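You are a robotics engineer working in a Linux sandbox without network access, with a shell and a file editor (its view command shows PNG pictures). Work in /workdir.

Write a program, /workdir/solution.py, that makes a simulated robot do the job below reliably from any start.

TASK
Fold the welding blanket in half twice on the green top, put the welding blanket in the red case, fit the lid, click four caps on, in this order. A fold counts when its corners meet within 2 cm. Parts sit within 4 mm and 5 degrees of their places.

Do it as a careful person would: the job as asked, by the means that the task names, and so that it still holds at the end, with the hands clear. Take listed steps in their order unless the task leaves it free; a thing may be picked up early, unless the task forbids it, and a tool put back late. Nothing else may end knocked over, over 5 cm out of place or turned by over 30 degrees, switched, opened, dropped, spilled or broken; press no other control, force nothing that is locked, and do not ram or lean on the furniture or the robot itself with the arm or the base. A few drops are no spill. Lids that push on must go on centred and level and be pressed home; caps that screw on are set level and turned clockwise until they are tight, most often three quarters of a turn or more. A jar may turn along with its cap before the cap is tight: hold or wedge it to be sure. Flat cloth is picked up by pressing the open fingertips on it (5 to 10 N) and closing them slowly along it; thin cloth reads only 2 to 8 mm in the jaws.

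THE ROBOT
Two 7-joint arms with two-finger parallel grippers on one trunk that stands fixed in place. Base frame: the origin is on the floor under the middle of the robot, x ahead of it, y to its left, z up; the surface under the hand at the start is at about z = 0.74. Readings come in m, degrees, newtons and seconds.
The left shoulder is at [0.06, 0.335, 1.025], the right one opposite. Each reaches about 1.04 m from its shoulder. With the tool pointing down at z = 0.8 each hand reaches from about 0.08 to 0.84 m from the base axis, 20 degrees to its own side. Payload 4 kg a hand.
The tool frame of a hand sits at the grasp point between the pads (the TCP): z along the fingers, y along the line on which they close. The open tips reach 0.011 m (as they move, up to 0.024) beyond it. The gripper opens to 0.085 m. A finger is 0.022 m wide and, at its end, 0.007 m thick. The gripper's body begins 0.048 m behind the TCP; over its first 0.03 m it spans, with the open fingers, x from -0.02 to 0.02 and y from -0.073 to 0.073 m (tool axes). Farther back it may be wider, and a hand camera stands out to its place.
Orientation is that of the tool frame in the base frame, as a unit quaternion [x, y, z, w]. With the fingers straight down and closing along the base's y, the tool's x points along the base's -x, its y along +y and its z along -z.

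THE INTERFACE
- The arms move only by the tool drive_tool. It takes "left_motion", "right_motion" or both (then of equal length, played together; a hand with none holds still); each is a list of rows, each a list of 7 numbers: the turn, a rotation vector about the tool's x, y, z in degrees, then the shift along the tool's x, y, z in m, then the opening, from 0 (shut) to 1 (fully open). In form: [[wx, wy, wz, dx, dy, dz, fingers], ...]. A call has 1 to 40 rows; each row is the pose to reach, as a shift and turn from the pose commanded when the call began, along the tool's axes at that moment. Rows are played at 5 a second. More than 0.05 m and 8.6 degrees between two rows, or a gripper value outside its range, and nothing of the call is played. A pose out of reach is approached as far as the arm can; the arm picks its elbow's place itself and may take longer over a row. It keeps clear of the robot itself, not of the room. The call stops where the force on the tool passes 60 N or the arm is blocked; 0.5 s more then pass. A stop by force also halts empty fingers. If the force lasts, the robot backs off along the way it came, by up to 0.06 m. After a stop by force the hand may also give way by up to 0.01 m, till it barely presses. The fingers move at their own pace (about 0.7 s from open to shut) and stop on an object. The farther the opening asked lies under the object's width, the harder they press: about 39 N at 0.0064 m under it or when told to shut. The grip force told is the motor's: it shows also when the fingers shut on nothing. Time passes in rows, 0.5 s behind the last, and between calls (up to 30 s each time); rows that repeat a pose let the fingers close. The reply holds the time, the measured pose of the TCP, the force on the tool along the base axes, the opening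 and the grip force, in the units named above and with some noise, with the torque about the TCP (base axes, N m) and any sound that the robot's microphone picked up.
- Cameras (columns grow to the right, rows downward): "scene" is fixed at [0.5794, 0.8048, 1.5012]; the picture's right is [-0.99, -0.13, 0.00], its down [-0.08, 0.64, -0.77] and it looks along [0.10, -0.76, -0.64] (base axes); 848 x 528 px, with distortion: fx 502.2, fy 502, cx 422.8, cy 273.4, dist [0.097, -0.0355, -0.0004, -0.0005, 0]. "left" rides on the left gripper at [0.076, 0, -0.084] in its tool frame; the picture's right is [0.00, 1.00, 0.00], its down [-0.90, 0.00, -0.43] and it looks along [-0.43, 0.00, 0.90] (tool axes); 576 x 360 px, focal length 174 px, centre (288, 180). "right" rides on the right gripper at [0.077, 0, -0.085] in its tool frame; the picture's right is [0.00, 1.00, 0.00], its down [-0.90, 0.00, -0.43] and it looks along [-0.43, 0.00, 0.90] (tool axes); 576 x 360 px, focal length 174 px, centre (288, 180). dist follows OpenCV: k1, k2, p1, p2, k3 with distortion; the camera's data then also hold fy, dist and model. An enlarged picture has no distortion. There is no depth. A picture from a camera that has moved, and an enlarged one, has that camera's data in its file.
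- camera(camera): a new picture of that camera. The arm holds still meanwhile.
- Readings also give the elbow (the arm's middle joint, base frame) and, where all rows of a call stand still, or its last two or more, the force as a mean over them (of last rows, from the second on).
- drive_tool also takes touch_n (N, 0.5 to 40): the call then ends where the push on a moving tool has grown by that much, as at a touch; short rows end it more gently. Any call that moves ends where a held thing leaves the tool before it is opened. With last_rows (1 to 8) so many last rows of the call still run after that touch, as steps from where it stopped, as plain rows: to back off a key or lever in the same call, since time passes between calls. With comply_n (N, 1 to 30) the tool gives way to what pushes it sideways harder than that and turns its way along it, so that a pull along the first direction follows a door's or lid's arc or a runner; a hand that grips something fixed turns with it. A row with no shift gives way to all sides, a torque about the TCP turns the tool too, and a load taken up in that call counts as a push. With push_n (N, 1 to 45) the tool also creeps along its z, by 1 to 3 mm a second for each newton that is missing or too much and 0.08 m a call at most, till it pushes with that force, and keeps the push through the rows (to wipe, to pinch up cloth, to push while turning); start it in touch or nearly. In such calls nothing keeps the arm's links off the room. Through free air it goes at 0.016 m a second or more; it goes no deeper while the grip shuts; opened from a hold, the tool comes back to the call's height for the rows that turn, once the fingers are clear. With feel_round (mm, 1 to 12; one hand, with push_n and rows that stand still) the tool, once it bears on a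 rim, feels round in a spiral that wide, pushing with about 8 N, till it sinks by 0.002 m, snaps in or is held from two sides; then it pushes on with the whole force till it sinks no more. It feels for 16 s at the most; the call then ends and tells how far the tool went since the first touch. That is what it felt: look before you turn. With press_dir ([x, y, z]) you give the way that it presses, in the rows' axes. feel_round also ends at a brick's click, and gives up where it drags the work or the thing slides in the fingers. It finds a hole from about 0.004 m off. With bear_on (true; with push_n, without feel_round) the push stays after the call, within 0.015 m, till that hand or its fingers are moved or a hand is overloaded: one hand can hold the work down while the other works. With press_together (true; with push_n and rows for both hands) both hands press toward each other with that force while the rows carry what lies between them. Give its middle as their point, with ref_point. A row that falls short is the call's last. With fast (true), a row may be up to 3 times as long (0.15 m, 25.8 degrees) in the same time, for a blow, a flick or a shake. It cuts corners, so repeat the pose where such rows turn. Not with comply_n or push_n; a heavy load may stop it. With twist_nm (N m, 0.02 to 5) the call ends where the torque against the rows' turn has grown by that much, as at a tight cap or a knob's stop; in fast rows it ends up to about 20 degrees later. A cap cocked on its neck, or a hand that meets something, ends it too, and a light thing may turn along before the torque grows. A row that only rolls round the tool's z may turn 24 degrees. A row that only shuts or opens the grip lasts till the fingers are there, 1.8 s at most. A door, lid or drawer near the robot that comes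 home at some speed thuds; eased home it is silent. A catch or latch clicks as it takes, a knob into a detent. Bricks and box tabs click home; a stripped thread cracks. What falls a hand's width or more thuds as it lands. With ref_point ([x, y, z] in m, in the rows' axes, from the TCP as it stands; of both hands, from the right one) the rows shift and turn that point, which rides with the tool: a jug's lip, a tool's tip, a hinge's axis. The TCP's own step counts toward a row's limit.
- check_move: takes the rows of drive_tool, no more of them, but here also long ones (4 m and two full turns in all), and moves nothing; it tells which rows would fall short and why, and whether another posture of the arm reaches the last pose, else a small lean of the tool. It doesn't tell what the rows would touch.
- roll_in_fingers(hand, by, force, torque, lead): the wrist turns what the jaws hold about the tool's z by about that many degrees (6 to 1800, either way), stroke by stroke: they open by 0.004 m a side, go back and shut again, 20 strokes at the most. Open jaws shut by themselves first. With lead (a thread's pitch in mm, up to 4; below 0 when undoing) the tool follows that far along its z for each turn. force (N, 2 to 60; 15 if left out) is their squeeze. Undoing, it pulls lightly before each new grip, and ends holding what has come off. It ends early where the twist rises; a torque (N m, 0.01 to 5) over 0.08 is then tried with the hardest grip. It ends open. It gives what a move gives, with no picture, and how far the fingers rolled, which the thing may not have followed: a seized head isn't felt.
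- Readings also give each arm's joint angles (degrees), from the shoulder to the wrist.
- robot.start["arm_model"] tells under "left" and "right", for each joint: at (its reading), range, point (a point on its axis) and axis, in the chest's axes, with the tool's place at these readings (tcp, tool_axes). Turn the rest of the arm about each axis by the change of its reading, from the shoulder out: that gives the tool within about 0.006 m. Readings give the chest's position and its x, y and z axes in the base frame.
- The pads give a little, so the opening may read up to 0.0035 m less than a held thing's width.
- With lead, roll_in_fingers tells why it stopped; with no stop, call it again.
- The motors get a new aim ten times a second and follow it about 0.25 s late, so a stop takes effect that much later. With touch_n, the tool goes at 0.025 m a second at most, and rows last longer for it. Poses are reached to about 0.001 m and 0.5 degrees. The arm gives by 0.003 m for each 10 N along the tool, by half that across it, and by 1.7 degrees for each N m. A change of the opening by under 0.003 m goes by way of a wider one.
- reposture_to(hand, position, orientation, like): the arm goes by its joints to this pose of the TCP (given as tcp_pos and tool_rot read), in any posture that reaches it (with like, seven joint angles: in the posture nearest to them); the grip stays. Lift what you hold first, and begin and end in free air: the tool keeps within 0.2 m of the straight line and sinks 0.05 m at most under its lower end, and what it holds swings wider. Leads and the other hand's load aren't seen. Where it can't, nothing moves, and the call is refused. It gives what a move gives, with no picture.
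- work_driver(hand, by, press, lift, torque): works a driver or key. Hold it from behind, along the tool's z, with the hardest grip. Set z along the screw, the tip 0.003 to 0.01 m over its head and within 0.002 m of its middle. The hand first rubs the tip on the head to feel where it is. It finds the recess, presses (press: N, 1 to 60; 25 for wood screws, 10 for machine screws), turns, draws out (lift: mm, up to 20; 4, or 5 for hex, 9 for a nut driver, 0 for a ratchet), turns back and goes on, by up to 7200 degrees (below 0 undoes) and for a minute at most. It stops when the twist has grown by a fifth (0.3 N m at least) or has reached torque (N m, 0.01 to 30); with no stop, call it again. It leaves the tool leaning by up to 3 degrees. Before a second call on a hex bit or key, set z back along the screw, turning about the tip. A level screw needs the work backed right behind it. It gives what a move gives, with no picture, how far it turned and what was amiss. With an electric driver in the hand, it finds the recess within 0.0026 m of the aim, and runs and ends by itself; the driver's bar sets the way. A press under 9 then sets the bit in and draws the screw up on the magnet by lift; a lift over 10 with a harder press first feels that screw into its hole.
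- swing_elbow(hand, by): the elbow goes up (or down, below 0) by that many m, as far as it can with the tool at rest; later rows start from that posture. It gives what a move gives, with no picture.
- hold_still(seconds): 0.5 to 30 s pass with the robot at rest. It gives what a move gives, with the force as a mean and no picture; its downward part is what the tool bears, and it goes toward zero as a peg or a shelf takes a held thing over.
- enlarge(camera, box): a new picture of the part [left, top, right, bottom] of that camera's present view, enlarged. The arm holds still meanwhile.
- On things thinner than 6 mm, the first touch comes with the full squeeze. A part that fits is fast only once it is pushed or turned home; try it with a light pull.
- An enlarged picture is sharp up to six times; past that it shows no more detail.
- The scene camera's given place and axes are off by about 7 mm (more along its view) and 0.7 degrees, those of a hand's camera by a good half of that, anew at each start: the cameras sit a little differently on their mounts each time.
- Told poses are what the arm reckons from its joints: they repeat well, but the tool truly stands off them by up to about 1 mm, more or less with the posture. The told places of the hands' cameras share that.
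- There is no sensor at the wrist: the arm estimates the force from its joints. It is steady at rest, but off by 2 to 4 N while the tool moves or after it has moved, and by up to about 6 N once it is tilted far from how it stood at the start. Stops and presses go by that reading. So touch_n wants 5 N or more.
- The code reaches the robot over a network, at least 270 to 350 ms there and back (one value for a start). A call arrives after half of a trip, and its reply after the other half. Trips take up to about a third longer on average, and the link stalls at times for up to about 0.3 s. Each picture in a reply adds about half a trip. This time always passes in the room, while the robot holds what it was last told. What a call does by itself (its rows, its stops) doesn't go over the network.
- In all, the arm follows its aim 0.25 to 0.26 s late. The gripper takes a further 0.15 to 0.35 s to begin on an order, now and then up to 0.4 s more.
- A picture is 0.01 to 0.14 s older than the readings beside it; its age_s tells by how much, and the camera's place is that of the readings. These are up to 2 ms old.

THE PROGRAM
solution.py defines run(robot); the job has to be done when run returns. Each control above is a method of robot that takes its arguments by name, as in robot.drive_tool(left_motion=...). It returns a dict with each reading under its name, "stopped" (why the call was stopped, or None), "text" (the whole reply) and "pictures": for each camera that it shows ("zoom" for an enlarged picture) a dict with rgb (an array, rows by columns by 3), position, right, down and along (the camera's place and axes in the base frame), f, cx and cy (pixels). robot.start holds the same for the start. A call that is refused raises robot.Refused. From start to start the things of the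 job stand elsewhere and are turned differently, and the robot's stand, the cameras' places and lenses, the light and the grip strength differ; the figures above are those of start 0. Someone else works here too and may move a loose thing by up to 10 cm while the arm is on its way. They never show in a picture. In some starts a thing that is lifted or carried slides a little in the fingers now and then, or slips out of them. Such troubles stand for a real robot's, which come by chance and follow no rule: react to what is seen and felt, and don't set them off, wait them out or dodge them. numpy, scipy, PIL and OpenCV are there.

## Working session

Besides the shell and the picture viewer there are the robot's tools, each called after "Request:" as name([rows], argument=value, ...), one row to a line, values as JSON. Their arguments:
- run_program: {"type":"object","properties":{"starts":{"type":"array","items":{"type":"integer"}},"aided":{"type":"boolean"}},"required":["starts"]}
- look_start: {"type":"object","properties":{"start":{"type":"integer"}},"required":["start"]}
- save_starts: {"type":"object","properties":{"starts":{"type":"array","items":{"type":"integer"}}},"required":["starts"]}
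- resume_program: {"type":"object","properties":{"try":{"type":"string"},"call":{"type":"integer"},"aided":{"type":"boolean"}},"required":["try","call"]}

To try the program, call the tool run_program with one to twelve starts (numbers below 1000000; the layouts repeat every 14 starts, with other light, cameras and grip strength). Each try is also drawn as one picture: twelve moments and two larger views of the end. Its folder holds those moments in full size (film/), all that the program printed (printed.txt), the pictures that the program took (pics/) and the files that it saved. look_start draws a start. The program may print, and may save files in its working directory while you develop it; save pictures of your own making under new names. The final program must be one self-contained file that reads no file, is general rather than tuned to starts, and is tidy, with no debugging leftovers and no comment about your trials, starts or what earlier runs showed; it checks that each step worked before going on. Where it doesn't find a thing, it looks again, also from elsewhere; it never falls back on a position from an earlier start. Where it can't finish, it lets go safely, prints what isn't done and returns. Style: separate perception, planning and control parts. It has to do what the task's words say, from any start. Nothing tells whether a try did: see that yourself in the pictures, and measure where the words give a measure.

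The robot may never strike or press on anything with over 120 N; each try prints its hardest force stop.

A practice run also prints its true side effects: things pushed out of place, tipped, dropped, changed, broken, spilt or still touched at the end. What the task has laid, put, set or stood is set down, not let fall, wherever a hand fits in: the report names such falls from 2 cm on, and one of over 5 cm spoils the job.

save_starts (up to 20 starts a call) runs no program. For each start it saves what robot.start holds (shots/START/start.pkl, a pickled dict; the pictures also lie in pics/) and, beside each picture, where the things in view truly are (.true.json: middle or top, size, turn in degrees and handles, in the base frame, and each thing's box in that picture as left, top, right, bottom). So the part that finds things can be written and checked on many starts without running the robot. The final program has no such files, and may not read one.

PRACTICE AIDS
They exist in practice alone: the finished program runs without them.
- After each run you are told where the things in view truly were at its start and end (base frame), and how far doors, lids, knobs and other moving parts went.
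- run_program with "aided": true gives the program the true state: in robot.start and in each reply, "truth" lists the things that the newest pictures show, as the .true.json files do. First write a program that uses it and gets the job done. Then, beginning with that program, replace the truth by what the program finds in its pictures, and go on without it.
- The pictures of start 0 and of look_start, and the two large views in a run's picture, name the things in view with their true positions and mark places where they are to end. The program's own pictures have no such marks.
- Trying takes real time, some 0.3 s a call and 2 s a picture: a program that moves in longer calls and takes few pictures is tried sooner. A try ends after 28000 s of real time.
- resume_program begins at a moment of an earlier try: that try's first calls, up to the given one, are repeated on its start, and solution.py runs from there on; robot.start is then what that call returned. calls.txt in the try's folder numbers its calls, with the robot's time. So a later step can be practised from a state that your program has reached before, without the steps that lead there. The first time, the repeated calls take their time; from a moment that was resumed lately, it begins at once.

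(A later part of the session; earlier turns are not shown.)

```bash
cd /workdir && cat src/c_planning.py src/d_control.py
```

```text
# ======================================================================================
# Planning
# ======================================================================================

CRUISE_Z = TABLE_Z + 0.13
REST = {hand: Pose(vec(0.45, 0.55 * SIDE[hand], TABLE_Z + 0.24), aim(0, 15), 0.0) for hand in HANDS}
LID_HOVER, CAP_HOVER = 0.06, 0.04
CLOTH_OPENING, LID_OPENING, CAP_OPENING = 0.7, 0.6, 0.42

# The blanket is slid till its near side stands out over the top's edge, and is gripped there.
OVERHANG, OVERHANG_RANGE = 0.026, (0.015, 0.037)
GRIP_OUT, GRIP_IN = 0.0115, 0.025
FOLD_HEADINGS, STOW_HEADINGS = {LEFT: -45, RIGHT: 45}, {LEFT: -53, RIGHT: 38}
# How far short of the tail a fold is let go, since the side unrolls as it leaves the fingers.
FLAT_ALLOWANCE, STRIP_ALLOWANCE = {LEFT: 0.009, RIGHT: 0.0}, {LEFT: 0.01, RIGHT: 0.009}

# Ways of the gripped side: how far ahead of a reference, how high, and the hands' downward pitch.
# A fold hangs the blanket in front of the top, draws it back on, and lays the held side on its tail.
BESIDE_WAY = [(0.0, 0.12, 3), (-0.0215, 0.07, 0), (-0.0215, 0.03, 0), (-0.0215, -0.004, 0)]
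LIFT_WAY = [(-0.008, 0.05, 15)]
HANG_WAY = [(-0.011, 0.2, 40), (-0.026, 0.4, 50), (-0.041, 0.405, 50), (-0.041, 0.405, 50), (-0.041, 0.29, 45)]
DRAW_WAY = [(0.019, 0.28, 45), (0.119, 0.23, 42), (0.249, 0.19, 33), (0.209, 0.185, 40), (0.172, 0.155, 42)]
LOWER_WAY = [(0.08, 0.095, 35), (0.04, 0.055, 30)]
LAY_WAY = [(0.014, 0.03, 24), (0.0, 0.013, 20)]
SET_DOWN_WAY = [(0.05, 0.28, 35), (0.17, 0.2, 35), (0.17, 0.05, 45)]
HOIST_WAY = [(0.019, 0.12, 25), (0.089, 0.22, 25), (0.119, 0.28, 25)]
OVER_CASE_WAY = [(-0.035, 0.28, 25), (0.065, 0.27, 20)]
INTO_CASE_WAY = {
    LEFT: [(0.07, 0.22, 20), (0.07, 0.19, 20), (0.04, 0.15, 25), (-0.015, 0.1, 35), (-0.055, 0.064, 42), (-0.072, 0.062, 42)],
    RIGHT: [(0.074, 0.22, 20), (0.093, 0.19, 22), (0.06, 0.145, 30), (0.0, 0.088, 42), (-0.05, 0.047, 52), (-0.072, 0.042, 52)]}
# The way out of a fold: ahead, outward and up.
LEAVE_WAY = [(-0.038, 0.008, 0.0), (-0.04, 0.03, 0.01), (-0.03, 0.06, 0.14)]

# Fingertips that slide the blanket: where they bear on it, in its own axes, and their heading and lean.
FLAT_CONTACTS = {LEFT: ((-0.08, 0.13), 0, 10), RIGHT: ((-0.08, -0.13), 0, 10)}
STRIP_CONTACTS = {LEFT: ((-0.12, 0.0), -55, 30), RIGHT: ((0.12, 0.0), 30, 30)}
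PACKET_CONTACTS = {RIGHT: ((-0.02, 0.0), 0, 3)}


def turning(hand, start, goal, parts):
    """Orientations on the way from one pose to another, rolling the way that the last joint allows."""
    (lean0, heading0), (lean1, heading1) = lean_and_heading(hand, start), lean_and_heading(hand, goal)
    return [Rotation.from_rotvec(lean0 + part * (lean1 - lean0)) * aim(heading0 + part * (heading1 - heading0))
            for part in parts]


def plan_travel(hand, start, goal, height):
    """Up to the height, across and down again."""
    first, last = (at_height(pose.tip, max(pose.tip[2], height)) for pose in (start, goal))
    (lean0, heading0), (lean1, heading1) = lean_and_heading(hand, start), lean_and_heading(hand, goal)
    swing = np.hypot(heading1 - heading0, np.degrees(length(lean1 - lean0)))
    parts = np.linspace(0, 1, 2 + int(max(length(last - first) / 0.038, swing / 7.5)))
    return [within_reach(hand, Pose(first + part * (last - first), rot, goal.opening if part else None))
            for part, rot in zip(parts, turning(hand, start, goal, parts))] + [goal]


def plan_upright(hand, start, goal):
    """A place in free air, on the hand's own side, at which it can take the goal's orientation."""
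    y = SIDE[hand] * max(SIDE[hand] * start.tip[1] + 0.03, SIDE[hand] * goal.tip[1])
    return within_reach(hand, Pose(vec(0.58, y, max(goal.tip[2], TABLE_Z + 0.2)), goal.rot))


def plan_look(hand, target, distance, heading=None, lean=20):
    """A pose from which the hand's camera has the target in the free part of its view."""
    outward = azimuth(hand, target)
    for extra in range(0, 50, 2):
        rot = tilt(outward, lean + extra) * aim(outward if heading is None else heading)
        camera = target - distance * rot.apply([-0.25, 0, 0.97])
        pose = Pose(camera + rot.apply([-0.076, 0, 0.107]), rot)
        if reaches(hand, pose):
            break
    return pose


def plan_survey(hand, blanket):
    """Views of the blanket's half on the hand's side, at two heights and three rolls of the wrist."""
    side = SIDE[hand]
    half, corner = (at_height(blanket + offset, TABLE_Z) for offset in ([-0.04, 0.16 * side], [-0.15, 0.18 * side]))
    views = [(half, 0.34, -120 * side, 15), (corner, 0.19, -100 * side, 5), (half, 0.38, 0, 20),
             (corner, 0.19, 80 * side, 5), (half, 0.34, 75 * side, 15)]
    return [plan_look(hand, *view)._replace(opening=0.0) for view in views]


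def plan_sheet_look(hand, y, edge):
    target = vec(edge + 0.12, y + 0.2 * SIDE[hand], TABLE_Z)
    return plan_look(hand, target, 0.33, -75 * SIDE[hand], 12)._replace(opening=0.0)


def plan_slide(sheet, contacts, quarter_turn, front):
    """Fingertip paths that square the blanket's leading side to the top's edge, its middle at the
    place in front. With a quarter turn, anticlockwise, its left side becomes the leading one."""
    left, right = (sheet.far[LEFT], sheet.near[LEFT]) if quarter_turn else (sheet.near[LEFT], sheet.near[RIGHT])
    turn = wrap(90 - bearing(left - right))
    shift = front - spin((left + right) / 2 - sheet.centre, turn) - sheet.centre
    paths = {hand: [] for hand in contacts}
    for part in np.linspace(0, 1, 10):
        centre = sheet.centre + part * shift + [0.035 * quarter_turn * np.sin(np.pi * part), 0]
        for hand, (place, heading, lean) in contacts.items():
            tip = at_height(centre + spin(place, (part - 1) * turn), CLOTH_Z)
            paths[hand].append(Pose(tip, aim(heading, lean, (0.5 - part) * turn), 0.0))
    return paths


def edge_pose(hand, heading, place, height, pitch):
    """The hand at the blanket's side with one finger above the other. It is pitched less where
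    the arm would not reach, and turned further inward where the elbow would not bend so far."""
    for _ in range(70):
        pose = Pose(at_height(place, CLOTH_Z + height), about("y", pitch) * aim(heading, 70, 90 * SIDE[hand]))
        if arm_span(hand, pose) < LEAST_SPAN:
            heading -= SIDE[hand]
        elif not reaches(hand, pose, 0.007):
            pitch -= 1
        else:
            break
    return pose


def plan_way(hand, heading, reference, way):
    return [edge_pose(hand, heading, reference + [ahead, 0], height, pitch) for ahead, height, pitch in way]


def plan_landing(tail, offsets, sheet):
    """Where the fingertips end so that the held corners come down on the tail's. The hands keep
    their distance; a strip has its corners on the right, so there that side alone sets the y."""
    ahead = {hand: tail[hand][0] + offsets[hand][0] for hand in HANDS}
    guides = HANDS if sheet.size[1] > 0.75 * BLANKET_SIDE else [RIGHT]
    aside = np.mean([tail[hand][1] - sheet.near[hand][1] for hand in guides])
    return {hand: vec(ahead[hand], sheet.near[hand][1] + offsets[hand][1] + aside) for hand in HANDS}


def jaws_at(pose, opening):
    """The pose at an opening, shifted so that the lower finger stays clear of the top's edge."""
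    across = pose.rot.apply([0, 1, 0])
    return Pose(pose.tip + at_height(across, 0) * np.sign(across[2]) * opening * FULL_OPENING / 2, pose.rot, opening)


def backed(pose, distance):
    """The pose drawn back along the fingers."""
    return shifted(pose, pose.rot.apply([0, 0, -distance]))


def plate_rim(plate):
    """Points round the plate's outline."""
    steps = np.linspace(-1, 1, 9)
    quarter = [*((PLATE_HALF, PLATE_HALF * step) for step in steps), *((PLATE_HALF * step, PLATE_HALF) for step in steps),
               *((0.078 * step, EAR_REACH) for step in steps)]
    return plate.centre + spin(np.vstack([quarter, np.negative(quarter)]), plate.yaw)


def handle_pose(lid, end, lean):
    """The hand on the handle, its pads over the lid's middle, leaning along the handle."""
    grip = at_height(lid.centre, lid.z) + lid.tilt.apply(0.024 * UP)
    return backed(Pose(grip, lid.tilt * aim(lid.yaw + end, lean)), -0.016)


def plan_lid_carry(hand, lid, goal, level):
    """The hand's poses at the handle where the lid lies and at the goal, or None. Unless it has to
    be level from the start, the hand may lean across the handle to reach it."""
    plans = []
    for lean in (0, 12, -12, 24, -24):
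        for end in (0, 180):
            take, put = (handle_pose(plate, end, lean) for plate in (lid, goal))
            roll = max(wrist_roll(hand, plate.centre, plate.yaw + end) for plate in (lid, goal))
            if roll > 145 or not reaches(hand, raised(put, 0.04)):
                continue
            if reaches(hand, raised(take, 0.04)):
                plans.append((abs(lean) + roll / 20, take, put))
            elif not level:
                leaned = take._replace(rot=within_reach(hand, raised(take, 0.04)).rot)
                plans.append((abs(lean) + roll / 20 + 6 * np.degrees((leaned.rot * take.rot.inv()).magnitude()), leaned, put))
    return min(plans, key=lambda plan: plan[0])[1:] if plans else None


def plan_lid_handover(hand, lid, seat, caps, edge):
    """A free place to which this hand can bring the lid, and from which the right hand can fit it."""
    places = [Plate(vec(edge + x, y), seat.yaw + turn, TABLE_Z + PLATE_THICKNESS)
              for turn in (0, 30, -30, 60, -60, 90, -90) for y in sorted(np.arange(-0.12, 0.13, 0.02), key=abs)
              for x in (0.155, 0.19)]
    for place in places:
        free = plate_distance(place, np.vstack([plate_rim(seat), *(cap.place for cap in caps)])).min() > 0.03
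        if free and plan_lid_carry(RIGHT, place, seat, True) and plan_lid_carry(hand, lid, place, False):
            return place
    return None


def corrected(pose, held, goal):
    """The hand's pose that brings a held plate, level, to the goal."""
    turn = about("z", wrap(goal.yaw - held.yaw, 180)) * held.tilt.inv()
    return Pose(at_height(goal.centre, goal.z) + turn.apply(pose.tip - at_height(held.centre, held.z)), turn * pose.rot)


def cap_pose(place, z, heading, lean):
    """The hand round a cap that rests at height z, its lowest edge just clear of that surface."""
    rise = 0.003 + 0.011 * abs(np.sin(np.radians(lean)))
    return backed(Pose(at_height(place, z + 0.011), aim(heading, lean)), (rise - 0.011) / np.cos(np.radians(lean)))


def hand_points(pose):
    """Points on the fingers, opened for a cap, on the gripper's body and on its camera."""
    half = CAP_OPENING * FULL_OPENING / 2
    flank = [(0.011, half, 0), (0.011, half + 0.008, 0), (0.012, half + 0.009, -0.015), (0.013, half + 0.011, -0.03),
             (0.019, half + 0.034, -0.05), (0.02, 0.07, -0.075), (0.02, 0, -0.07), (0.04, 0.03, -0.1)]
    points = [np.multiply(point, (x, y, 1)) for point in flank for x in (-1, 0, 1) for y in (-1, 1)]
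    return pose.tip + pose.rot.apply([*points, (0.095, 0, -0.1)])


def clearance(points, caps, plates):
    """How near the points come to the caps, or to the plates with their ears and handle."""
    flat, z = points[:, :2], points[:, 2]
    solids = [(length(flat - cap.place) - CAP_RADIUS, z - cap.z - 2 * CAP_RADIUS) for cap in caps]
    for plate in plates:
        local = np.abs(spin(flat - plate.centre, -plate.yaw))
        solids += [(box_distance(local, PLATE_HALF), z - plate.z),
                   (box_distance(local - STUDS[0], EAR_HALF - 0.002), np.abs(z - plate.z) - CAP_HEIGHT),
                   (box_distance(local, HANDLE_HALVES), z - plate.z - HANDLE_HEIGHT)]
    return min(np.maximum(*solid).min() for solid in solids)


def plan_cap_grip(hand, cap, leans, caps, plates):
    """The hand's pose at the cap with the most room for the fingers, or None. A lying cap is taken
    across its round side, and one in a tight place with the front of the pads."""
    others = [other for other in caps if apart(cap, other)]
    if cap.mouth[2]:
        headings = azimuth(hand, cap.place) + np.array(sorted(range(-120, 121, 10), key=abs))
    else:
        headings = bearing(cap.mouth) + np.array([0, 180])
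    for short in (0, 0.006):
        poses = [cap_pose(cap.place - spin([np.copysign(short, lean), 0], heading), cap.z, heading, lean)
                 for lean in leans for heading in headings if wrist_roll(hand, cap.place, heading) < 150]
        rooms = [(clearance(hand_points(pose), others, plates), pose) for pose in poses if reaches(hand, raised(pose, 0.04))]
        for least in (0.012, 0.006, 0.002):
            for room, pose in rooms:
                if room > least:
                    return pose
    return None


def carried(pose, cap, spot, heading):
    """The pose of the hand that has the cap, turned to the heading and setting it on the top at the spot."""
    turn = about("z", heading - bearing(pose.rot.apply([1, 0, 0])))
    return Pose(at_height(spot, TABLE_Z) + turn.apply(pose.tip - at_height(cap.place, cap.z)), turn * pose.rot)


def turning_heading(place):
    """The heading at which the right hand can lean far both ways."""
    return azimuth(RIGHT, place) - 90


def plan_quarter_turn(cap, caps, plates):
    """The right hand's poses before and after it tips a toppled cap a quarter turn toward upright, or None."""
    heading, leans = turning_heading(cap.place), (60, -30)
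    if not cap.mouth[2]:
        heading += wrap(bearing(cap.mouth) - heading, 180)
        leans = leans if cap.mouth[:2] @ spin([1, 0], heading) > 0 else leans[::-1]
    before, after = (aim(heading, lean) for lean in leans)
    turn = after * before.inv()
    turned = cap._replace(mouth=turn.apply(cap.mouth).round(6))
    take = Pose(at_height(cap.place, cap.z + (0.012 if leans[0] > 0 else 0.009)), before)
    put = Pose(cap_middle(turned) + turn.apply(take.tip - cap_middle(cap)), after)
    put = raised(put, max(0, cap.z + 0.001 - hand_points(put)[:12, 2].min()))
    others = [other for other in caps if apart(cap, other)]
    possible = all(reaches(RIGHT, raised(pose, 0.035)) and clearance(hand_points(pose), others, plates) > 0.025
                   for pose in (take, put))
    return (take, put) if possible and abs(heading - turning_heading(cap.place)) < 25 else None


def lean_for(hand, places, z):
    """The least lean with which the hand can set a cap at all the places."""
    for lean in range(0, 40, 2):
        if all(reaches(hand, raised(cap_pose(place, z, azimuth(hand, place), lean), CAP_HOVER), 0.016) for place in places):
            break
    return lean


def free_spot(wanted, allowed, room, caps, plates, edge):
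    """The allowed place nearest to the wanted one where a cap has so much room, or at least room for fingers."""
    spots = [vec(edge + x, wanted[1] + y) for x in np.arange(0.06, 0.2, 0.02) for y in np.arange(-0.2, 0.25, 0.02)]
    spots = sorted(filter(allowed, spots), key=lambda spot: length(spot - wanted))
    return next((spot for least in (room, 0.7 * room, 0.032) for spot in spots
                 if clearance(at_height(spot, TABLE_Z)[None], caps, plates) > least), None)


def plan_cap_route(hand, start, goal, plates, edge):
    """A way for a held cap that keeps over the top, off its edge, and as high as what it passes asks."""
    path = []
    parts = np.linspace(0, 1, 2 + int(length(goal.tip - start.tip) / 0.02))
    for part, rot in zip(parts, turning(hand, start, goal, parts)):
        place = start.tip[:2] + part * (goal.tip - start.tip)[:2]
        from_ends = min(length(place - pose.tip[:2]) for pose in (start, goal))
        place[0] += np.clip(edge + 0.14 - place[0], 0, from_ends)
        tops = [plate.z + CAP_HOVER for plate in plates if plate_distance(plate, place) < 0.055]
        path.append(within_reach(hand, Pose(at_height(place, max([TABLE_Z + 0.03, *tops]) + 0.006), rot)))
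    return [start._replace(tip=at_height(start.tip, max(start.tip[2], path[0].tip[2]))), *path[1:], goal]


# ======================================================================================
# Control
# ======================================================================================

class Trouble(Exception):
    """A step did not go as planned."""


class Slipped(Trouble):
    """What a hand held has left its fingers."""


class Arms:
    """Moves the hands along poses in the base frame and keeps the newest readings."""

    def __init__(self, robot):
        self.robot = robot
        self.reply = robot.start
        self.told = {hand: self.measured(hand)._replace(opening=min(1.0, self.width(hand) / FULL_OPENING))
                     for hand in HANDS}
        self.wrist_bend = dict.fromkeys(HANDS)
        self.snaps = 0

    def measured(self, hand):
        rot = Rotation.from_quat(self.reply[hand + "_tool_rot"])
        return Pose(vec(*self.reply[hand + "_tcp_pos"]) + rot.apply([0, 0, TCP_TO_TIP]), rot)

    def width(self, hand):
        return self.reply[hand + "_gripper_width"]

    def holds(self, hand):
        return self.told[hand].opening == 0 and self.width(hand) > 0.0007

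    def picture(self, hand, box=None):
        if box:
            return self.robot.enlarge(camera=hand, box=box)["pictures"]["zoom"]
        return self.robot.camera(camera=hand)["pictures"][hand]

    def move(self, paths, step=0.04, turn=8.0, **options):
        """Leads each hand through its poses; the hands pass corresponding poses together."""
        rows = {hand: [] for hand in paths}
        last = dict(self.told)
        for goals in zip(*paths.values()):
            legs = {hand: (last[hand], goal if goal.opening is not None
                           else goal._replace(opening=last[hand].opening))
                    for hand, goal in zip(paths, goals)}
            count = max(max(length(b.tip - a.tip) / step, np.degrees((a.rot.inv() * b.rot).magnitude()) / turn)
                        for a, b in legs.values())
            for hand, (a, b) in legs.items():
                swing = (a.rot.inv() * b.rot).as_rotvec()
                for part in np.linspace(0, 1, max(1, int(np.ceil(count - 1e-6))) + 1)[1:]:
                    rows[hand].append(Pose(a.tip + part * (b.tip - a.tip), a.rot * Rotation.from_rotvec(part * swing),
                                           a.opening + part * (b.opening - a.opening)))
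                last[hand] = b
        for first in range(0, len(next(iter(rows.values()))), 40):
            self._play({hand: poses[first:first + 40] for hand, poses in rows.items()}, options)
            if self.reply["stopped"]:
                break

    def _call(self, control, **arguments):
        try:
            self.reply = control(**arguments)
        except self.robot.Refused as refusal:
            raise Trouble(f"a move was refused ({refusal})") from refusal
        self.snaps += any(line.startswith("heard") and "snap" in line for line in self.reply["text"].splitlines())

    def _play(self, rows, options):
        motions = {hand + "_motion": [self._row(self.told[hand], pose) for pose in poses]
                   for hand, poses in rows.items()}
        self._call(self.robot.drive_tool, **motions, **options)
        stop = self.reply["stopped"] or ""
        short = "out of reach" in self.reply["text"]
        for hand, poses in rows.items():
            self.told[hand] = poses[-1]
            if stop or short or "push_n" in options or "comply_n" in options:
                self.told[hand] = self.measured(hand)._replace(opening=poses[-1].opening)
        if "left the tool" in stop:
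            raise Slipped("the load slipped from the fingers")
        if stop and "feel_round" not in options and not ("touch_n" in options and "changed by as much" in stop):
            raise Trouble("the arm was stopped: " + stop)
        if short and any(length(self.told[hand].tip - poses[-1].tip) > 0.004 for hand, poses in rows.items()):
            raise Trouble("a pose was out of reach")

    @staticmethod
    def _tcp(pose):
        return pose.tip - pose.rot.apply([0, 0, TCP_TO_TIP])

    def _row(self, start, pose):
        back = start.rot.inv()
        shift = back.apply(self._tcp(pose) - self._tcp(start))
        turn = (back * pose.rot).as_rotvec(degrees=True)
        return [float(number) for number in (*turn, *shift, np.clip(pose.opening, 0, 1))]

    def shift(self, hand, by, **options):
        self.move({hand: [shifted(self.told[hand], by)]}, **options)

    def touch(self, hand, pose, force=6, step=0.002):
        """Goes slowly toward the pose and tells whether something was met on the way."""
        self.move({hand: [pose]}, step=step, touch_n=force)
        return bool(self.reply["stopped"])

    def press(self, hand, force, rows=4, **options):
        down = self.told[hand].rot.inv().apply(-UP)
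        self.move({hand: [self.told[hand]] * rows}, push_n=force, press_dir=down.tolist(), **options)

    def set_fingers(self, hands, opening):
        self.move({hand: [self.told[hand]._replace(opening=opening)] * 2 for hand in hands})

    def reposture(self, hand, pose, wrist_bend):
        """Takes the arm by its joints to the pose, if need be by way of a place further out."""
        for detour in (0.0, 0.05, 0.1, 0.16):
            try:
                self._reposture(hand, within_reach(hand, shifted(pose, [0, detour * SIDE[hand], detour / 2])), wrist_bend)
            except Trouble:
                continue
            if detour:
                self.move({hand: [pose]})
            return
        raise Trouble("the arm found no way to its posture")

    def _reposture(self, hand, pose, wrist_bend):
        self._call(self.robot.reposture_to, hand=hand, position=self._tcp(pose).tolist(),
                   orientation=pose.rot.as_quat().tolist(), like=joint_angles(hand, pose, wrist_bend))
        arrived = not self.reply["stopped"]
        self.told[hand] = (pose if arrived else self.measured(hand))._replace(opening=self.told[hand].opening)
        self.wrist_bend[hand] = wrist_bend if arrived else None
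        if not arrived:
            raise Trouble("the arm was stopped: " + self.reply["stopped"])

    def travel(self, goals, height=CRUISE_Z, **options):
        """Takes hands to their goals, fingers downward, crossing no lower than the height."""
        for hand, goal in goals.items():
            self._reckon_anew(hand)
            if self.wrist_bend[hand] != 1:
                self.reposture(hand, plan_upright(hand, self.told[hand], goal), 1)
        self.follow({hand: plan_travel(hand, self.told[hand], goal, height) for hand, goal in goals.items()}, **options)

    def follow(self, paths, **options):
        """Leads hands along paths through free air and sees to it that they end at the last pose."""
        count = max(len(path) for path in paths.values())
        self.move({hand: path + path[-1:] * (count - len(path)) for hand, path in paths.items()}, **options)
        astray = {hand: path[-1:] for hand, path in paths.items() if self._reckon_anew(hand)}
        if astray:
            self.move(astray, step=0.01)

    def _reckon_anew(self, hand):
        """Rows count from the commanded pose, which a press leaves uncertain. Where the free hand
        stands off it, the measured pose is taken instead."""
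        told, measured = self.told[hand], self.measured(hand)
        astray = length(told.tip - measured.tip) > 0.002 or np.degrees((told.rot.inv() * measured.rot).magnitude()) > 0.5
        log('RECKON',round(1000*length(told.tip - measured.tip),1),round(np.degrees((told.rot.inv() * measured.rot).magnitude()),2))
        if astray:
            self.told[hand] = measured._replace(opening=told.opening)
        return astray
```

```bash
cd /workdir && cat src/e_job.py
```

```text
# ======================================================================================
# The job
# ======================================================================================

def need(thing, complaint):
    if thing is None or thing is False or thing is np.False_:
        raise Trouble(complaint)
    return thing


class Bench:
    """The arms, their cameras, and where the things were last seen."""

    def __init__(self, robot):
        self.arms = Arms(robot)
        self.mounts = {hand: np.zeros(6) for hand in HANDS}
        self.edge = self.case = self.lid = self.blanket = None
        self.caps, self.passed_over = [], []
        self.clicked = set()
        self.short_sides = dict.fromkeys(HANDS, BLANKET_SIDE / 2)

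    def view(self, hand, box=None):
        return View(self.arms.picture(hand, box), self.arms.measured(hand), self.arms.width(hand), self.mounts[hand])

    def rest(self, *hands):
        for hand in hands:
            if length(self.arms.told[hand].tip - REST[hand].tip) > 0.02:
                self.arms.travel({hand: REST[hand]})

    def let_go(self):
        """Sets down what the hands hold and takes them up into free air."""
        arms = self.arms
        for hand in HANDS:
            try:
                if arms.holds(hand):
                    if arms.told[hand].tip[2] > TABLE_Z + 0.01:
                        arms.touch(hand, arms.told[hand]._replace(tip=at_height(arms.told[hand].tip, TABLE_Z)), step=0.005)
                    arms.set_fingers([hand], 0.5)
                if arms.told[hand].tip[2] < CRUISE_Z:
                    above = arms.told[hand]._replace(tip=at_height(arms.told[hand].tip, CRUISE_Z))
                    arms.move({hand: [within_reach(hand, above)]}, step=0.02)
            except Trouble:
                continue

    def make_way_for(self, hand):
        self.rest(LEFT if hand == RIGHT else RIGHT)

    def look(self, hand, place, distance, z=TABLE_Z, lean=20, opening=0.0):
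        self.make_way_for(hand)
        self.arms.travel({hand: plan_look(hand, at_height(place, z), distance, lean=lean)._replace(opening=opening)})
        return self.view(hand)

    def search(self, first):
        """Views of the whole top, one after the other, beginning at the given place."""
        places = [vec(self.edge + x, y) for x in (0.1, 0.3) for y in (0.5, 0.2, -0.1, -0.4, -0.65)]
        for place in [first, *sorted(places, key=lambda place: length(place - first))]:
            yield self.look(LEFT if place[1] > 0.1 else RIGHT, place, 0.36)

    def survey(self):
        """Calibrates the hand cameras on the blanket and finds all the things."""
        self.blanket = need(self._spot_blanket(), "the blanket was not found")
        views = {hand: [] for hand in HANDS}
        for poses in zip(*(plan_survey(hand, self.blanket) for hand in HANDS)):
            self.arms.travel(dict(zip(HANDS, poses)), height=0)
            for hand in HANDS:
                views[hand].append(self.view(hand))
        mounts, misfit = calibrate(views)
        need(misfit < 0.003, "the views of the blanket do not agree")
        self.mounts = mounts
        self.edge = need(find_table_edge(views[LEFT] + views[RIGHT]), "the edge of the top was not found")
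        self.find_case(self.blanket + [-0.03, -0.38])
        self.find_lid(self.blanket + [-0.03, 0.4])
        self.find_caps(len(STUDS), vec(self.edge + 0.1, self.lid.centre[1] - 0.05))

    def _spot_blanket(self):
        for y in (0.1, 0.3):
            self.arms.travel({hand: plan_survey(hand, vec(0.75, SIDE[hand] * (y - 0.1)))[0] for hand in HANDS})
            views = [self.view(hand) for hand in HANDS]
            seen = np.vstack([view.plane_map(CLOTH_Z)[largest_part(view.orange & on_table(view))] for view in views])
            if len(seen) > 10000:
                return np.percentile(seen, [1, 99], axis=0).mean(0)
        return None

    def find_case(self, place):
        """Measures the open case from above, and gives that view."""
        searching = self.search(place)
        for _ in range(6):
            view = self.look(RIGHT, place, 0.29, RIM_Z)
            region = case_region(view)
            known = self.case and region_of(view, self.case)
            for part in (region, known):
                case = part is not None and part.any() and fit_case(view, part)
                if case:
                    self.case = case
                    return view
            while region is None:
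                view = need(next(searching, None), "the case was not found")
                region = case_region(view)
            place = rough_place(view, region, TABLE_Z + 0.02)
        raise Trouble("the case could not be measured")

    def find_lid(self, place):
        """Measures the lid wherever it lies, and gives that view."""
        for view in self.search(place):
            lid = find_lid(view, self.case)
            if lid:
                self.lid = lid
                log('found lid',self.lid,true('case lid'))
                return view
        raise Trouble("the lid was not found")

    def find_caps(self, count, place):
        """Looks about till so many loose caps are known, or the whole top has been seen."""
        self.caps = []
        for view in self.search(place):
            self.caps = merged(self.caps + self.loose_caps(view))
            if len(self.caps) >= count:
                break
        log('found caps',self.caps)

    def loose_caps(self, view):
        return [cap for cap in find_caps(view, self.lid)
                if is_loose(cap, self.case) and all(apart(cap, other) for other in self.passed_over)]

    def obstacles(self):
        return self.caps, [self.case, self.lid]


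class ClothWork:
    """Folds the blanket on the top and lays it in the case."""

    def __init__(self, bench, caps):
        self.bench, self.arms, self.caps = bench, bench.arms, caps

    def clear_room(self):
        """Moves caps that stand where the hands have to work."""
        bench, limit = self.bench, self._lane() + 0.245
        for _ in range(6):
            if len(bench.caps) < len(STUDS):
                bench.find_caps(len(STUDS), vec(bench.edge + 0.1, limit + 0.05))
            cap = next((cap for cap in bench.caps if cap.place[1] < limit), None)
            if cap is None:
                return
            self.caps.shift(cap, vec(cap.place[0], limit + 0.06), lambda spot: spot[1] > limit + 0.05, 0.05)
        raise Trouble("a cap is still in the way")

    def fold_once(self):
        self._double(1, FLAT_CONTACTS, FLAT_ALLOWANCE)

    def fold_again(self):
        self._double(2, STRIP_CONTACTS, STRIP_ALLOWANCE)

    def stow(self):
        bench = self.bench
        if not blanket_inside(bench.find_case(bench.case.centre), bench.case):
            with self._safely(STOW_HEADINGS):
                self._lay_in_case(self._present(self._measure(), 4, PACKET_CONTACTS))
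            need(blanket_inside(bench.find_case(bench.case.centre), bench.case), "the blanket does not lie in the case")
            logc('stowed')

    def _double(self, layers, contacts, allowance):
        """Folds the blanket that lies in so many layers in half."""
        sheet = self._measure()
        if layers_of(sheet) != 2 * layers:
            with self._safely(FOLD_HEADINGS):
                self._fold(self._present(sheet, layers, contacts), allowance)
            need(layers_of(self._measure()) == 2 * layers, "the fold is not true")

    @contextmanager
    def _safely(self, headings):
        """On trouble, lays what the hands still hold of the blanket back on the top."""
        try:
            yield
        except Trouble:
            arms = self.arms
            hands = [hand for hand in HANDS if arms.holds(hand) and arms.told[hand].tip[2] > TABLE_Z + 0.03]
            if hands:
                aside = self._lane() - np.mean([arms.told[hand].tip[1] for hand in HANDS])
                places = {hand: vec(self.bench.edge, arms.told[hand].tip[1] + aside) for hand in HANDS}
                arms.move({hand: [raised(arms.told[hand], 0.04), *plan_way(hand, headings[hand], places[hand], SET_DOWN_WAY)]
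                           for hand in HANDS}, step=0.02)
            if any(arms.holds(hand) for hand in HANDS):
                self._leave_blanket()
            raise

    def _lay_in_case(self, sheet):
        arms, bench = self.arms, self.bench
        grips = self._grip(sheet, STOW_HEADINGS)
        self._lead(STOW_HEADINGS, grips, HOIST_WAY, 0.02)
        middle = (grips[LEFT] + grips[RIGHT]) / 2
        places = {hand: bench.case.centre + grips[hand] - middle + [0, 0.008 - 0.003 * SIDE[hand]] for hand in HANDS}
        self._lead(STOW_HEADINGS, places, OVER_CASE_WAY, 0.02)
        bench.view(LEFT); bench.view(RIGHT); logc('hang')
        arms.move({hand: plan_way(hand, STOW_HEADINGS[hand], places[hand], INTO_CASE_WAY[hand]) for hand in HANDS},
                  step=0.012, turn=5)
        arms.set_fingers(HANDS, 0.2)
        clear = {hand: backed(arms.told[hand], 0.05) for hand in HANDS}
        arms.move({hand: [pose, shifted(pose, [-0.04, 0, 0.06])] for hand, pose in clear.items()}, step=0.01)
        arms.move({LEFT: [edge_pose(LEFT, STOW_HEADINGS[LEFT], (bench.edge, self._lane() + 0.3), 0.2, 0)]})

    def _lane(self):
        """The y about which the blanket is folded, beside the case."""
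        return self.bench.case.centre[1] + 0.365

    def _measure(self):
        bench = self.bench
        for y in (bench.blanket[1], self._lane() + 0.15, self._lane() - 0.1):
            self.arms.travel({hand: plan_sheet_look(hand, y, bench.edge) for hand in HANDS})
            sheet = find_sheet({hand: bench.view(hand) for hand in HANDS}, bench.edge)
            log(sheet); logc('measure')
            if sheet:
                bench.blanket = sheet.centre
                if abs(sheet.centre[1] - y) < 0.12:
                    break
        else:
            raise Trouble("the blanket was not found")
        if sheet.size[0] > 0.7 * BLANKET_SIDE:
            return unrolled(sheet, dict.fromkeys(HANDS, BLANKET_SIDE), bench.edge)
        bench.short_sides.update({hand: length(sheet.near[hand] - sheet.far[hand])
                                  for hand in HANDS if sheet.near[hand][0] > bench.edge - 0.005})
        return unrolled(sheet, bench.short_sides, bench.edge)

    def _present(self, sheet, layers, contacts):
        """Slides the blanket till the side that is to be gripped stands out over the top's edge."""
        edge = self.bench.edge
        for _ in range(5):
            need(layers_of(sheet) == layers, "the blanket does not lie as it should")
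            quarter_turn = sheet.size[1] > 1.5 * sheet.size[0]
            if (not quarter_turn and abs(sheet.centre[1] - self._lane()) < 0.025
                    and all(OVERHANG_RANGE[0] < edge - corner[0] < OVERHANG_RANGE[1] for corner in sheet.near.values())):
                return sheet
            self._slide(plan_slide(sheet, contacts, quarter_turn, vec(edge - OVERHANG, self._lane())))
            sheet = self._measure()
        raise Trouble("the blanket could not be brought to the edge")

    def _slide(self, paths):
        arms = self.arms
        if LEFT not in paths:
            self.bench.rest(LEFT)
        arms.travel({hand: raised(path[0], 0.024) for hand, path in paths.items()}, height=TABLE_Z + 0.08)
        for hand, path in paths.items():
            need(arms.touch(hand, raised(path[0], -0.015)), "the fingers did not meet the blanket")
        heights = {hand: arms.told[hand].tip[2] - CLOTH_Z - 0.0015 for hand in paths}
        arms.move({hand: [raised(pose, heights[hand]) for pose in path] + [raised(path[-1], 0.04)]
                   for hand, path in paths.items()}, step=0.012, turn=3.4)

    def _grip(self, sheet, headings):
        """Takes the two near corners and lifts them a little. Gives each hand's place on the top's edge."""
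        arms, edge = self.arms, self.bench.edge
        places = {hand: vec(edge, sheet.near[hand][1] - SIDE[hand] * GRIP_IN) for hand in HANDS}
        for hand in HANDS:
            arms.reposture(hand, edge_pose(hand, headings[hand], places[hand] + [0.04, 0.07 * SIDE[hand]], 0.17, 5), -1)
        for hand in HANDS:
            corner = near_corner(self.bench.view(hand), hand, edge); log('corner',corner)
            need(corner is not None and length(corner - [edge - 0.018, sheet.near[hand][1]]) < 0.022,
                 "the blanket has been moved")
        grips = {hand: edge_pose(hand, headings[hand], places[hand] - [GRIP_OUT, 0], -0.004, 0) for hand in HANDS}
        ways = {hand: plan_way(hand, headings[hand], places[hand] + [0, 0.06 * SIDE[hand]], BESIDE_WAY) for hand in HANDS}
        arms.move({hand: [jaws_at(pose, CLOTH_OPENING) for pose in way] for hand, way in ways.items()})
        arms.move({hand: [jaws_at(grips[hand], CLOTH_OPENING)] for hand in HANDS}, step=0.015)
        arms.move({hand: [jaws_at(grips[hand], opening) for opening in (0.45, 0.3, 0.15, 0, 0, 0)] for hand in HANDS})
        need(all(arms.holds(hand) and arms.width(hand) < 0.012 for hand in HANDS), "the corners are not in the fingers")
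        places = {hand: places[hand] + [0, 0.002 * SIDE[hand]] for hand in HANDS}
        self._lead(headings, places, LIFT_WAY, 0.02)
        return places

    def _lead(self, headings, references, way, step):
        self.arms.move({hand: plan_way(hand, headings[hand], references[hand], way) for hand in HANDS}, step=step)
        if not all(self.arms.holds(hand) for hand in HANDS):
            raise Slipped("the blanket slipped from the fingers")

    def _fold(self, sheet, allowance):
        arms, edge = self.arms, self.bench.edge
        grips = self._grip(sheet, FOLD_HEADINGS)
        offsets = {hand: grips[hand] - sheet.near[hand] + [allowance[hand] - GRIP_OUT, 0] for hand in HANDS}
        self._lead(FOLD_HEADINGS, grips, HANG_WAY, 0.025)
        self._lead(FOLD_HEADINGS, grips, DRAW_WAY, 0.018)
        tail = self._tail()
        for further in (0.015, 0.03):
            if min(corner[0] for corner in tail.values()) < edge:
                self._lead(FOLD_HEADINGS, {hand: grips[hand] + [further, 0] for hand in HANDS}, DRAW_WAY[2:], 0.018)
                tail = self._tail()
        self._lead(FOLD_HEADINGS, plan_landing(tail, offsets, sheet), LOWER_WAY, 0.02)
        self._lead(FOLD_HEADINGS, plan_landing(self._tail(), offsets, sheet), LAY_WAY, 0.02)
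        self._leave_blanket()

    def _leave_blanket(self):
        """Slackens the held side, so that it does not spring, and draws the fingers out from under it."""
        arms = self.arms
        arms.move({hand: [shifted(arms.told[hand], [0, -0.0045 * SIDE[hand], 0])] for hand in HANDS}, step=0.002)
        arms.move({hand: [raised(arms.told[hand], 0.007)._replace(opening=0.17)] * 3 for hand in HANDS})
        arms.move({hand: [shifted(arms.told[hand], [ahead, aside * SIDE[hand], up]) for ahead, aside, up in LEAVE_WAY]
                   for hand in HANDS}, step=0.012)

    def _tail(self):
        """The corners of the layer on which the held one is to be laid."""
        tail = {hand: need(near_corner(self.bench.view(hand), hand, self.bench.edge), "the blanket's tail is not seen")
                for hand in HANDS}
        log('tail',tail); logc('tail')
        return tail


class LidWork:
    """Brings the lid within the right hand's reach and sets it over the studs."""

    def __init__(self, bench):
        self.bench, self.arms = bench, bench.arms
        self.case_in_doubt = False

    def fit(self):
        bench = self.bench
        bench.find_lid(bench.lid.centre)
        lid = bench.lid
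        if self._seated(lid):
            return
        if (self._on_case(lid) and self.case_in_doubt) or not plan_lid_carry(RIGHT, lid, self._seat(), True):
            hand = LEFT if lid.centre[1] > 0 else RIGHT
            place = plan_lid_handover(hand, lid, self._seat(), bench.caps, bench.edge)
            self._carry(hand, need(place, "there is no free place to hand the lid over"), False)
        if not self._on_case(bench.lid):
            bench.find_case(bench.case.centre)
        self._carry(RIGHT, self._seat(), True)
        bench.find_lid(bench.case.centre)
        need(self._seated(bench.lid), "the lid does not sit on the case")

    def _seat(self):
        return self.bench.case._replace(z=SEATED_LID_Z)

    def _on_case(self, lid):
        return plate_distance(self.bench.case, plate_rim(lid)).min() < -0.003

    def _seated(self, lid):
        seat = self._seat()
        return (length(lid.centre - seat.centre) < 0.008 and abs(wrap(lid.yaw - seat.yaw, 180)) < 3
                and abs(lid.z - seat.z) < 0.006 and np.degrees(lid.tilt.magnitude()) < 2)

    def _carry(self, hand, goal, onto_studs):
        arms, bench = self.arms, self.bench
        put = self._take(hand, goal, onto_studs)
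        try:
            arms.travel({hand: raised(put, 0.04)}, height=max(put.tip[2], arms.told[hand].tip[2]) + 0.04, step=0.025)
        finally:
            bench.lid = goal._replace(centre=arms.told[hand].tip[:2])
        held = refit_lid(bench.view(hand), goal._replace(z=goal.z + 0.04), bench.case)
        log('held',held,true('case lid')); log('goal',goal,true('red case'))
        need(arms.holds(hand), "the lid slipped from the fingers")
        if held and reaches(hand, raised(corrected(arms.told[hand], held, goal), 0.025), 0.004):
            put = corrected(arms.told[hand], held, goal)
        arms.move({hand: [raised(put, 0.025 if onto_studs else 0.015)]}, step=0.01, turn=4)
        self.case_in_doubt = onto_studs
        arms.touch(hand, raised(put, -0.008))
        if onto_studs and arms.told[hand].tip[2] > put.tip[2] + 0.005:
            arms.press(hand, 10, feel_round=6)
        arms.set_fingers([hand], LID_OPENING)
        arms.move({hand: [backed(arms.told[hand], 0.04)]}, step=0.02)

    def _take(self, hand, goal, level):
        """Grips the handle after a close look, and gives the hand's pose for the lid at the goal."""
        arms, bench = self.arms, self.bench
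        for _ in range(4):
            lid = bench.lid
            take, _ = need(plan_lid_carry(hand, lid, goal, level), "the lid is out of reach")
            bench.make_way_for(hand)
            arms.travel({hand: within_reach(hand, raised(take, LID_HOVER))._replace(opening=LID_OPENING)})
            seen = refit_lid(bench.view(hand), lid, bench.case)
            log('lid',seen,true('case lid'))
            if seen and length(seen.centre - lid.centre) < 0.015:
                bench.lid = seen
                break
            bench.find_lid(lid.centre)
        else:
            raise Trouble("the lid could not be measured")
        take, put = need(plan_lid_carry(hand, bench.lid, goal, level), "the lid is out of reach")
        arms.travel({hand: raised(take, 0.035)}, height=0)
        need(not arms.touch(hand, take, 12, 0.005), "the fingers met something above the handle")
        arms.set_fingers([hand], 0.0)
        need(0.01 < arms.width(hand) < 0.024, "the handle is not in the fingers")
        return put


class CapWork:
    """Fetches the caps one by one and clicks them onto the studs."""

    def __init__(self, bench):
        self.bench, self.arms = bench, bench.arms

    def fit(self):
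        bench = self.bench
        bench.passed_over = []
        bare = self._bare_studs()
        if len(bench.caps) < len(bare):
            bench.find_caps(len(bare), self._middle())
        for index in sorted(bare, key=lambda index: -studs_of(bench.case)[index, 0]):
            lean = lean_for(RIGHT, studs_of(bench.case), SEATED_LID_Z)
            self._fetch(lean)
            try:
                self._set_on(index, lean)
            finally:
                if self.arms.holds(RIGHT):
                    self._put_back(lean)
        need(not self._bare_studs(), "a stud is still bare")
        for index in set(range(len(STUDS))) - bench.clicked:
            self._press_home(index)

    def _middle(self):
        """The place where caps are handed over and set upright."""
        return vec(self.bench.edge + 0.14, max(-0.04, self.bench.case.centre[1] + 0.3))

    def _bare_studs(self):
        """Measures the shut case, looks at both pairs of studs and tells which have no cap."""
        bench = self.bench
        view = bench.find_lid(bench.case.centre)
        need(abs(bench.lid.z - SEATED_LID_Z) < 0.008, "the lid is not on the case")
        bench.lid = lid = fit_to_height(view, bench.lid, SEATED_LID_Z)
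        bench.case = bench.case._replace(centre=lid.centre, yaw=bench.case.yaw + wrap(lid.yaw - bench.case.yaw, 180))
        studs, bare = studs_of(bench.case), set()
        for pair in ([0, 1], [2, 3]):
            view = bench.look(RIGHT, studs[pair].mean(0), 0.22, SEATED_LID_Z)
            bare |= {index for index in pair if stud_is_bare(view, studs[index])}
        bench.clicked -= bare
        log('bare',bare,bench.clicked)
        return bare

    def _fetch(self, lean):
        """Gets an upright cap into the right hand."""
        bench, middle = self.bench, self._middle()
        for _ in range(10):
            if not bench.caps:
                bench.find_caps(1, middle)
            cap = need(min(bench.caps, key=lambda cap: cap.place[1], default=None), "no loose cap was found within reach")
            cap = self._examine(RIGHT if plan_cap_grip(RIGHT, Cap(cap.place), [lean], [], [bench.case]) else None, cap)
            if not cap:
                continue
            upright = cap.mouth[2] < 0
            grip = upright and plan_cap_grip(RIGHT, cap, [lean], *bench.obstacles())
            turn = not upright and plan_quarter_turn(cap, *bench.obstacles())
            if grip and self._take(RIGHT, cap, grip):
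                return
            if turn:
                self._tip_over(cap, *turn)
            elif not grip:
                self._move(cap, free_spot(middle, lambda spot: abs(spot[1] - middle[1]) < 0.1, 0.11,
                                          *bench.obstacles(), bench.edge))
        raise Trouble("no cap could be picked up")

    def shift(self, cap, wanted, allowed, room):
        """Moves a cap to a free place near the wanted one."""
        cap = self._examine(None, cap)
        if cap:
            self._move(cap, free_spot(wanted, allowed, room, *self.bench.obstacles(), self.bench.edge))

    def _examine(self, hand, cap):
        """The cap as it shows from close above, or None if it is no longer there."""
        bench = self.bench
        hand = hand or (LEFT if cap.place[1] > 0 else RIGHT)
        view = bench.look(hand, cap.place, 0.19, cap.z, lean=16, opening=CAP_OPENING)
        seen = sorted(bench.loose_caps(view), key=lambda other: length(other.place - cap.place))
        bench.caps = merged(seen + [other for other in bench.caps if apart(cap, other)])
        log('cap',cap,seen[:1],true('black cap'))
        if not seen or length(seen[0].place - cap.place) > 0.012:
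            return None
        column, row = (int(number) for number in view.pixels(cap_middle(seen[0])))
        view = bench.view(hand, [column - 64, row - 40, column + 64, row + 40])
        cap = next((other for other in find_caps(view, bench.lid) if not apart(other, seen[0])), None)
        if not cap:
            self._pass_over(seen[0])
            return None
        bench.caps[0] = cap._replace(mouth=UP) if cap.mouth[2] and shows_bore(view, cap) else cap
        log('zoom',bench.caps[0])
        return bench.caps[0]

    def _take(self, hand, cap, grip):
        """Shuts the fingers on the cap, and tells whether they hold it."""
        arms, bench = self.arms, self.bench
        bench.make_way_for(hand)
        near = length(arms.told[hand].tip - grip.tip) < 0.15
        arms.travel({hand: backed(raised(grip, 0.01), 0.02)._replace(opening=CAP_OPENING)}, 0 if near else CRUISE_Z)
        need(not arms.touch(hand, grip, 10, 0.005), "the fingers met something beside the cap")
        arms.set_fingers([hand], 0.0)
        if not 0.018 < arms.width(hand) < 0.0235:
            self._release(hand)
            return False
        bench.caps = [other for other in bench.caps if apart(cap, other)]
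        return True

    def _carry(self, hand, goal):
        route = plan_cap_route(hand, self.arms.told[hand], goal, self.bench.obstacles()[1], self.bench.edge)
        self.arms.follow({hand: route}, step=0.025)
        need(self.arms.holds(hand), "the cap slipped from the fingers")

    def _set_down(self, hand, pose, cap):
        self.arms.touch(hand, raised(pose, -0.001))
        self._release(hand)
        self.bench.caps.append(cap)

    def _release(self, hand):
        self.arms.set_fingers([hand], CAP_OPENING)
        self.arms.move({hand: [backed(raised(self.arms.told[hand], 0.01), 0.02)]}, step=0.02)

    def _move(self, cap, spot):
        """Carries a cap to the spot; one that lies on its side is turned so that it can be tipped there."""
        spot = need(spot, "there is no free place for a cap")
        for hand in sorted(HANDS, key=lambda hand: -SIDE[hand] * cap.place[1]):
            for lean in (12, 24, 0, -12, -24, 36, -36, 48):
                grip = plan_cap_grip(hand, cap, [lean], *self.bench.obstacles())
                put = grip and carried(grip, cap, spot, azimuth(hand, spot) if cap.mouth[2] else turning_heading(spot))
                if put and reaches(hand, raised(put, 0.03)):
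                    if self._take(hand, cap, grip):
                        self._carry(hand, raised(put, 0.012))
                        self._set_down(hand, put, Cap(spot))
                    return
        self._pass_over(cap)

    def _pass_over(self, cap):
        """Leaves aside what is no cap after all, or one that no hand can grip."""
        self.bench.passed_over.append(cap)
        self.bench.caps = [other for other in self.bench.caps if apart(cap, other)]

    def _tip_over(self, cap, take, put):
        if self._take(RIGHT, cap, take):
            self.arms.move({RIGHT: [raised(take, 0.015), raised(put, 0.015)]}, step=0.01)
            self._set_down(RIGHT, put, Cap(cap.place))

    def _put_back(self, lean):
        spot = free_spot(self._middle(), lambda spot: True, 0.11, *self.bench.obstacles(), self.bench.edge)
        put = cap_pose(need(spot, "there is no free place for a cap"), TABLE_Z, azimuth(RIGHT, spot), lean)
        self._carry(RIGHT, raised(put, 0.012))
        self._set_down(RIGHT, put, Cap(spot))

    def _set_on(self, index, lean):
        """Brings the held cap over the stud, corrects by what the camera shows there, and presses it on."""
        arms, bench = self.arms, self.bench
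        stud = studs_of(bench.case)[index]
        heading = azimuth(RIGHT, stud)
        behind = Cap(stud - spin([0.022, 0], heading), SEATED_LID_Z + CAP_HOVER)
        self._carry(RIGHT, cap_pose(behind.place, behind.z, heading, lean))
        view = bench.view(RIGHT)
        seen = need(find_stud(view, stud), "the stud is not where it was")
        offset = held_cap_offset(view, behind, heading)
        home = cap_pose(seen - offset, SEATED_LID_Z, heading, lean)
        log('stud',stud,seen,'held',offset,behind.place+offset,[t for t in true('black cap') if t['centre'][2]>.82],true('red case'))
        arms.move({RIGHT: [raised(home, 0.02)]}, step=0.015)
        arms.touch(RIGHT, home)
        snaps = arms.snaps
        arms.press(RIGHT, 25, feel_round=4)
        log('above home',arms.told[RIGHT].tip-home.tip)
        need(arms.snaps > snaps or abs(arms.told[RIGHT].tip[2] - home.tip[2]) < 0.006, "the cap did not go onto its stud")
        self._release(RIGHT)
        if arms.snaps > snaps:
            bench.clicked.add(index)

    def _press_home(self, index):
        """Presses with the shut fingertips on a cap that sits on its stud but has not clicked."""
        arms = self.arms
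        stud = studs_of(self.bench.case)[index]
        rot = aim(azimuth(RIGHT, stud), max(4, lean_for(RIGHT, [stud + [0.01, 0]], SEATED_LID_Z)))
        top = Pose(at_height(stud, SEATED_LID_Z + CAP_HEIGHT) + rot.apply([0.01, 0, 0]), rot, 0.0)
        snaps = arms.snaps
        arms.travel({RIGHT: raised(top, 0.02)})
        need(arms.touch(RIGHT, raised(top, -0.005)), "the cap is not on its stud")
        log('top',arms.told[RIGHT].tip-top.tip)
        for force in (25, 40):
            if arms.snaps == snaps:
                arms.press(RIGHT, force, rows=10)
                log('top',arms.told[RIGHT].tip-top.tip)
        arms.move({RIGHT: [raised(top, 0.03)]}, step=0.01)
        need(arms.snaps > snaps, "a cap has not clicked")
        self.bench.clicked.add(index)


def steps_of(bench):
    """The job's steps: what each is called, how it is done and how often it may be tried."""
    caps = CapWork(bench)
    cloth = ClothWork(bench, caps)
    return [("find the things", bench.survey, 3),
            ("make room for folding", cloth.clear_room, 3),
            ("fold the blanket in half", cloth.fold_once, 4),
            ("fold it in half again", cloth.fold_again, 4),
            ("put it in the case", cloth.stow, 4),
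            ("fit the lid", LidWork(bench).fit, 6),
            ("click the caps on", caps.fit, 8)]


def attempt(bench, name, step, tries):
    for _ in range(tries):
        try:
            step()
            return True
        except Trouble as trouble:
            print(f"Trying to {name}: {trouble}.")
            bench.let_go()
    return False


def run(robot):
    bench = Bench(robot)
    steps = steps_of(bench)
    while steps and attempt(bench, *steps[0]):
        steps.pop(0)
    attempt(bench, "take the hands away", lambda: bench.rest(*HANDS), 2)
    print("Not done: " + ", ".join(name for name, _, _ in steps) + "." if steps else "The job is done.")
```

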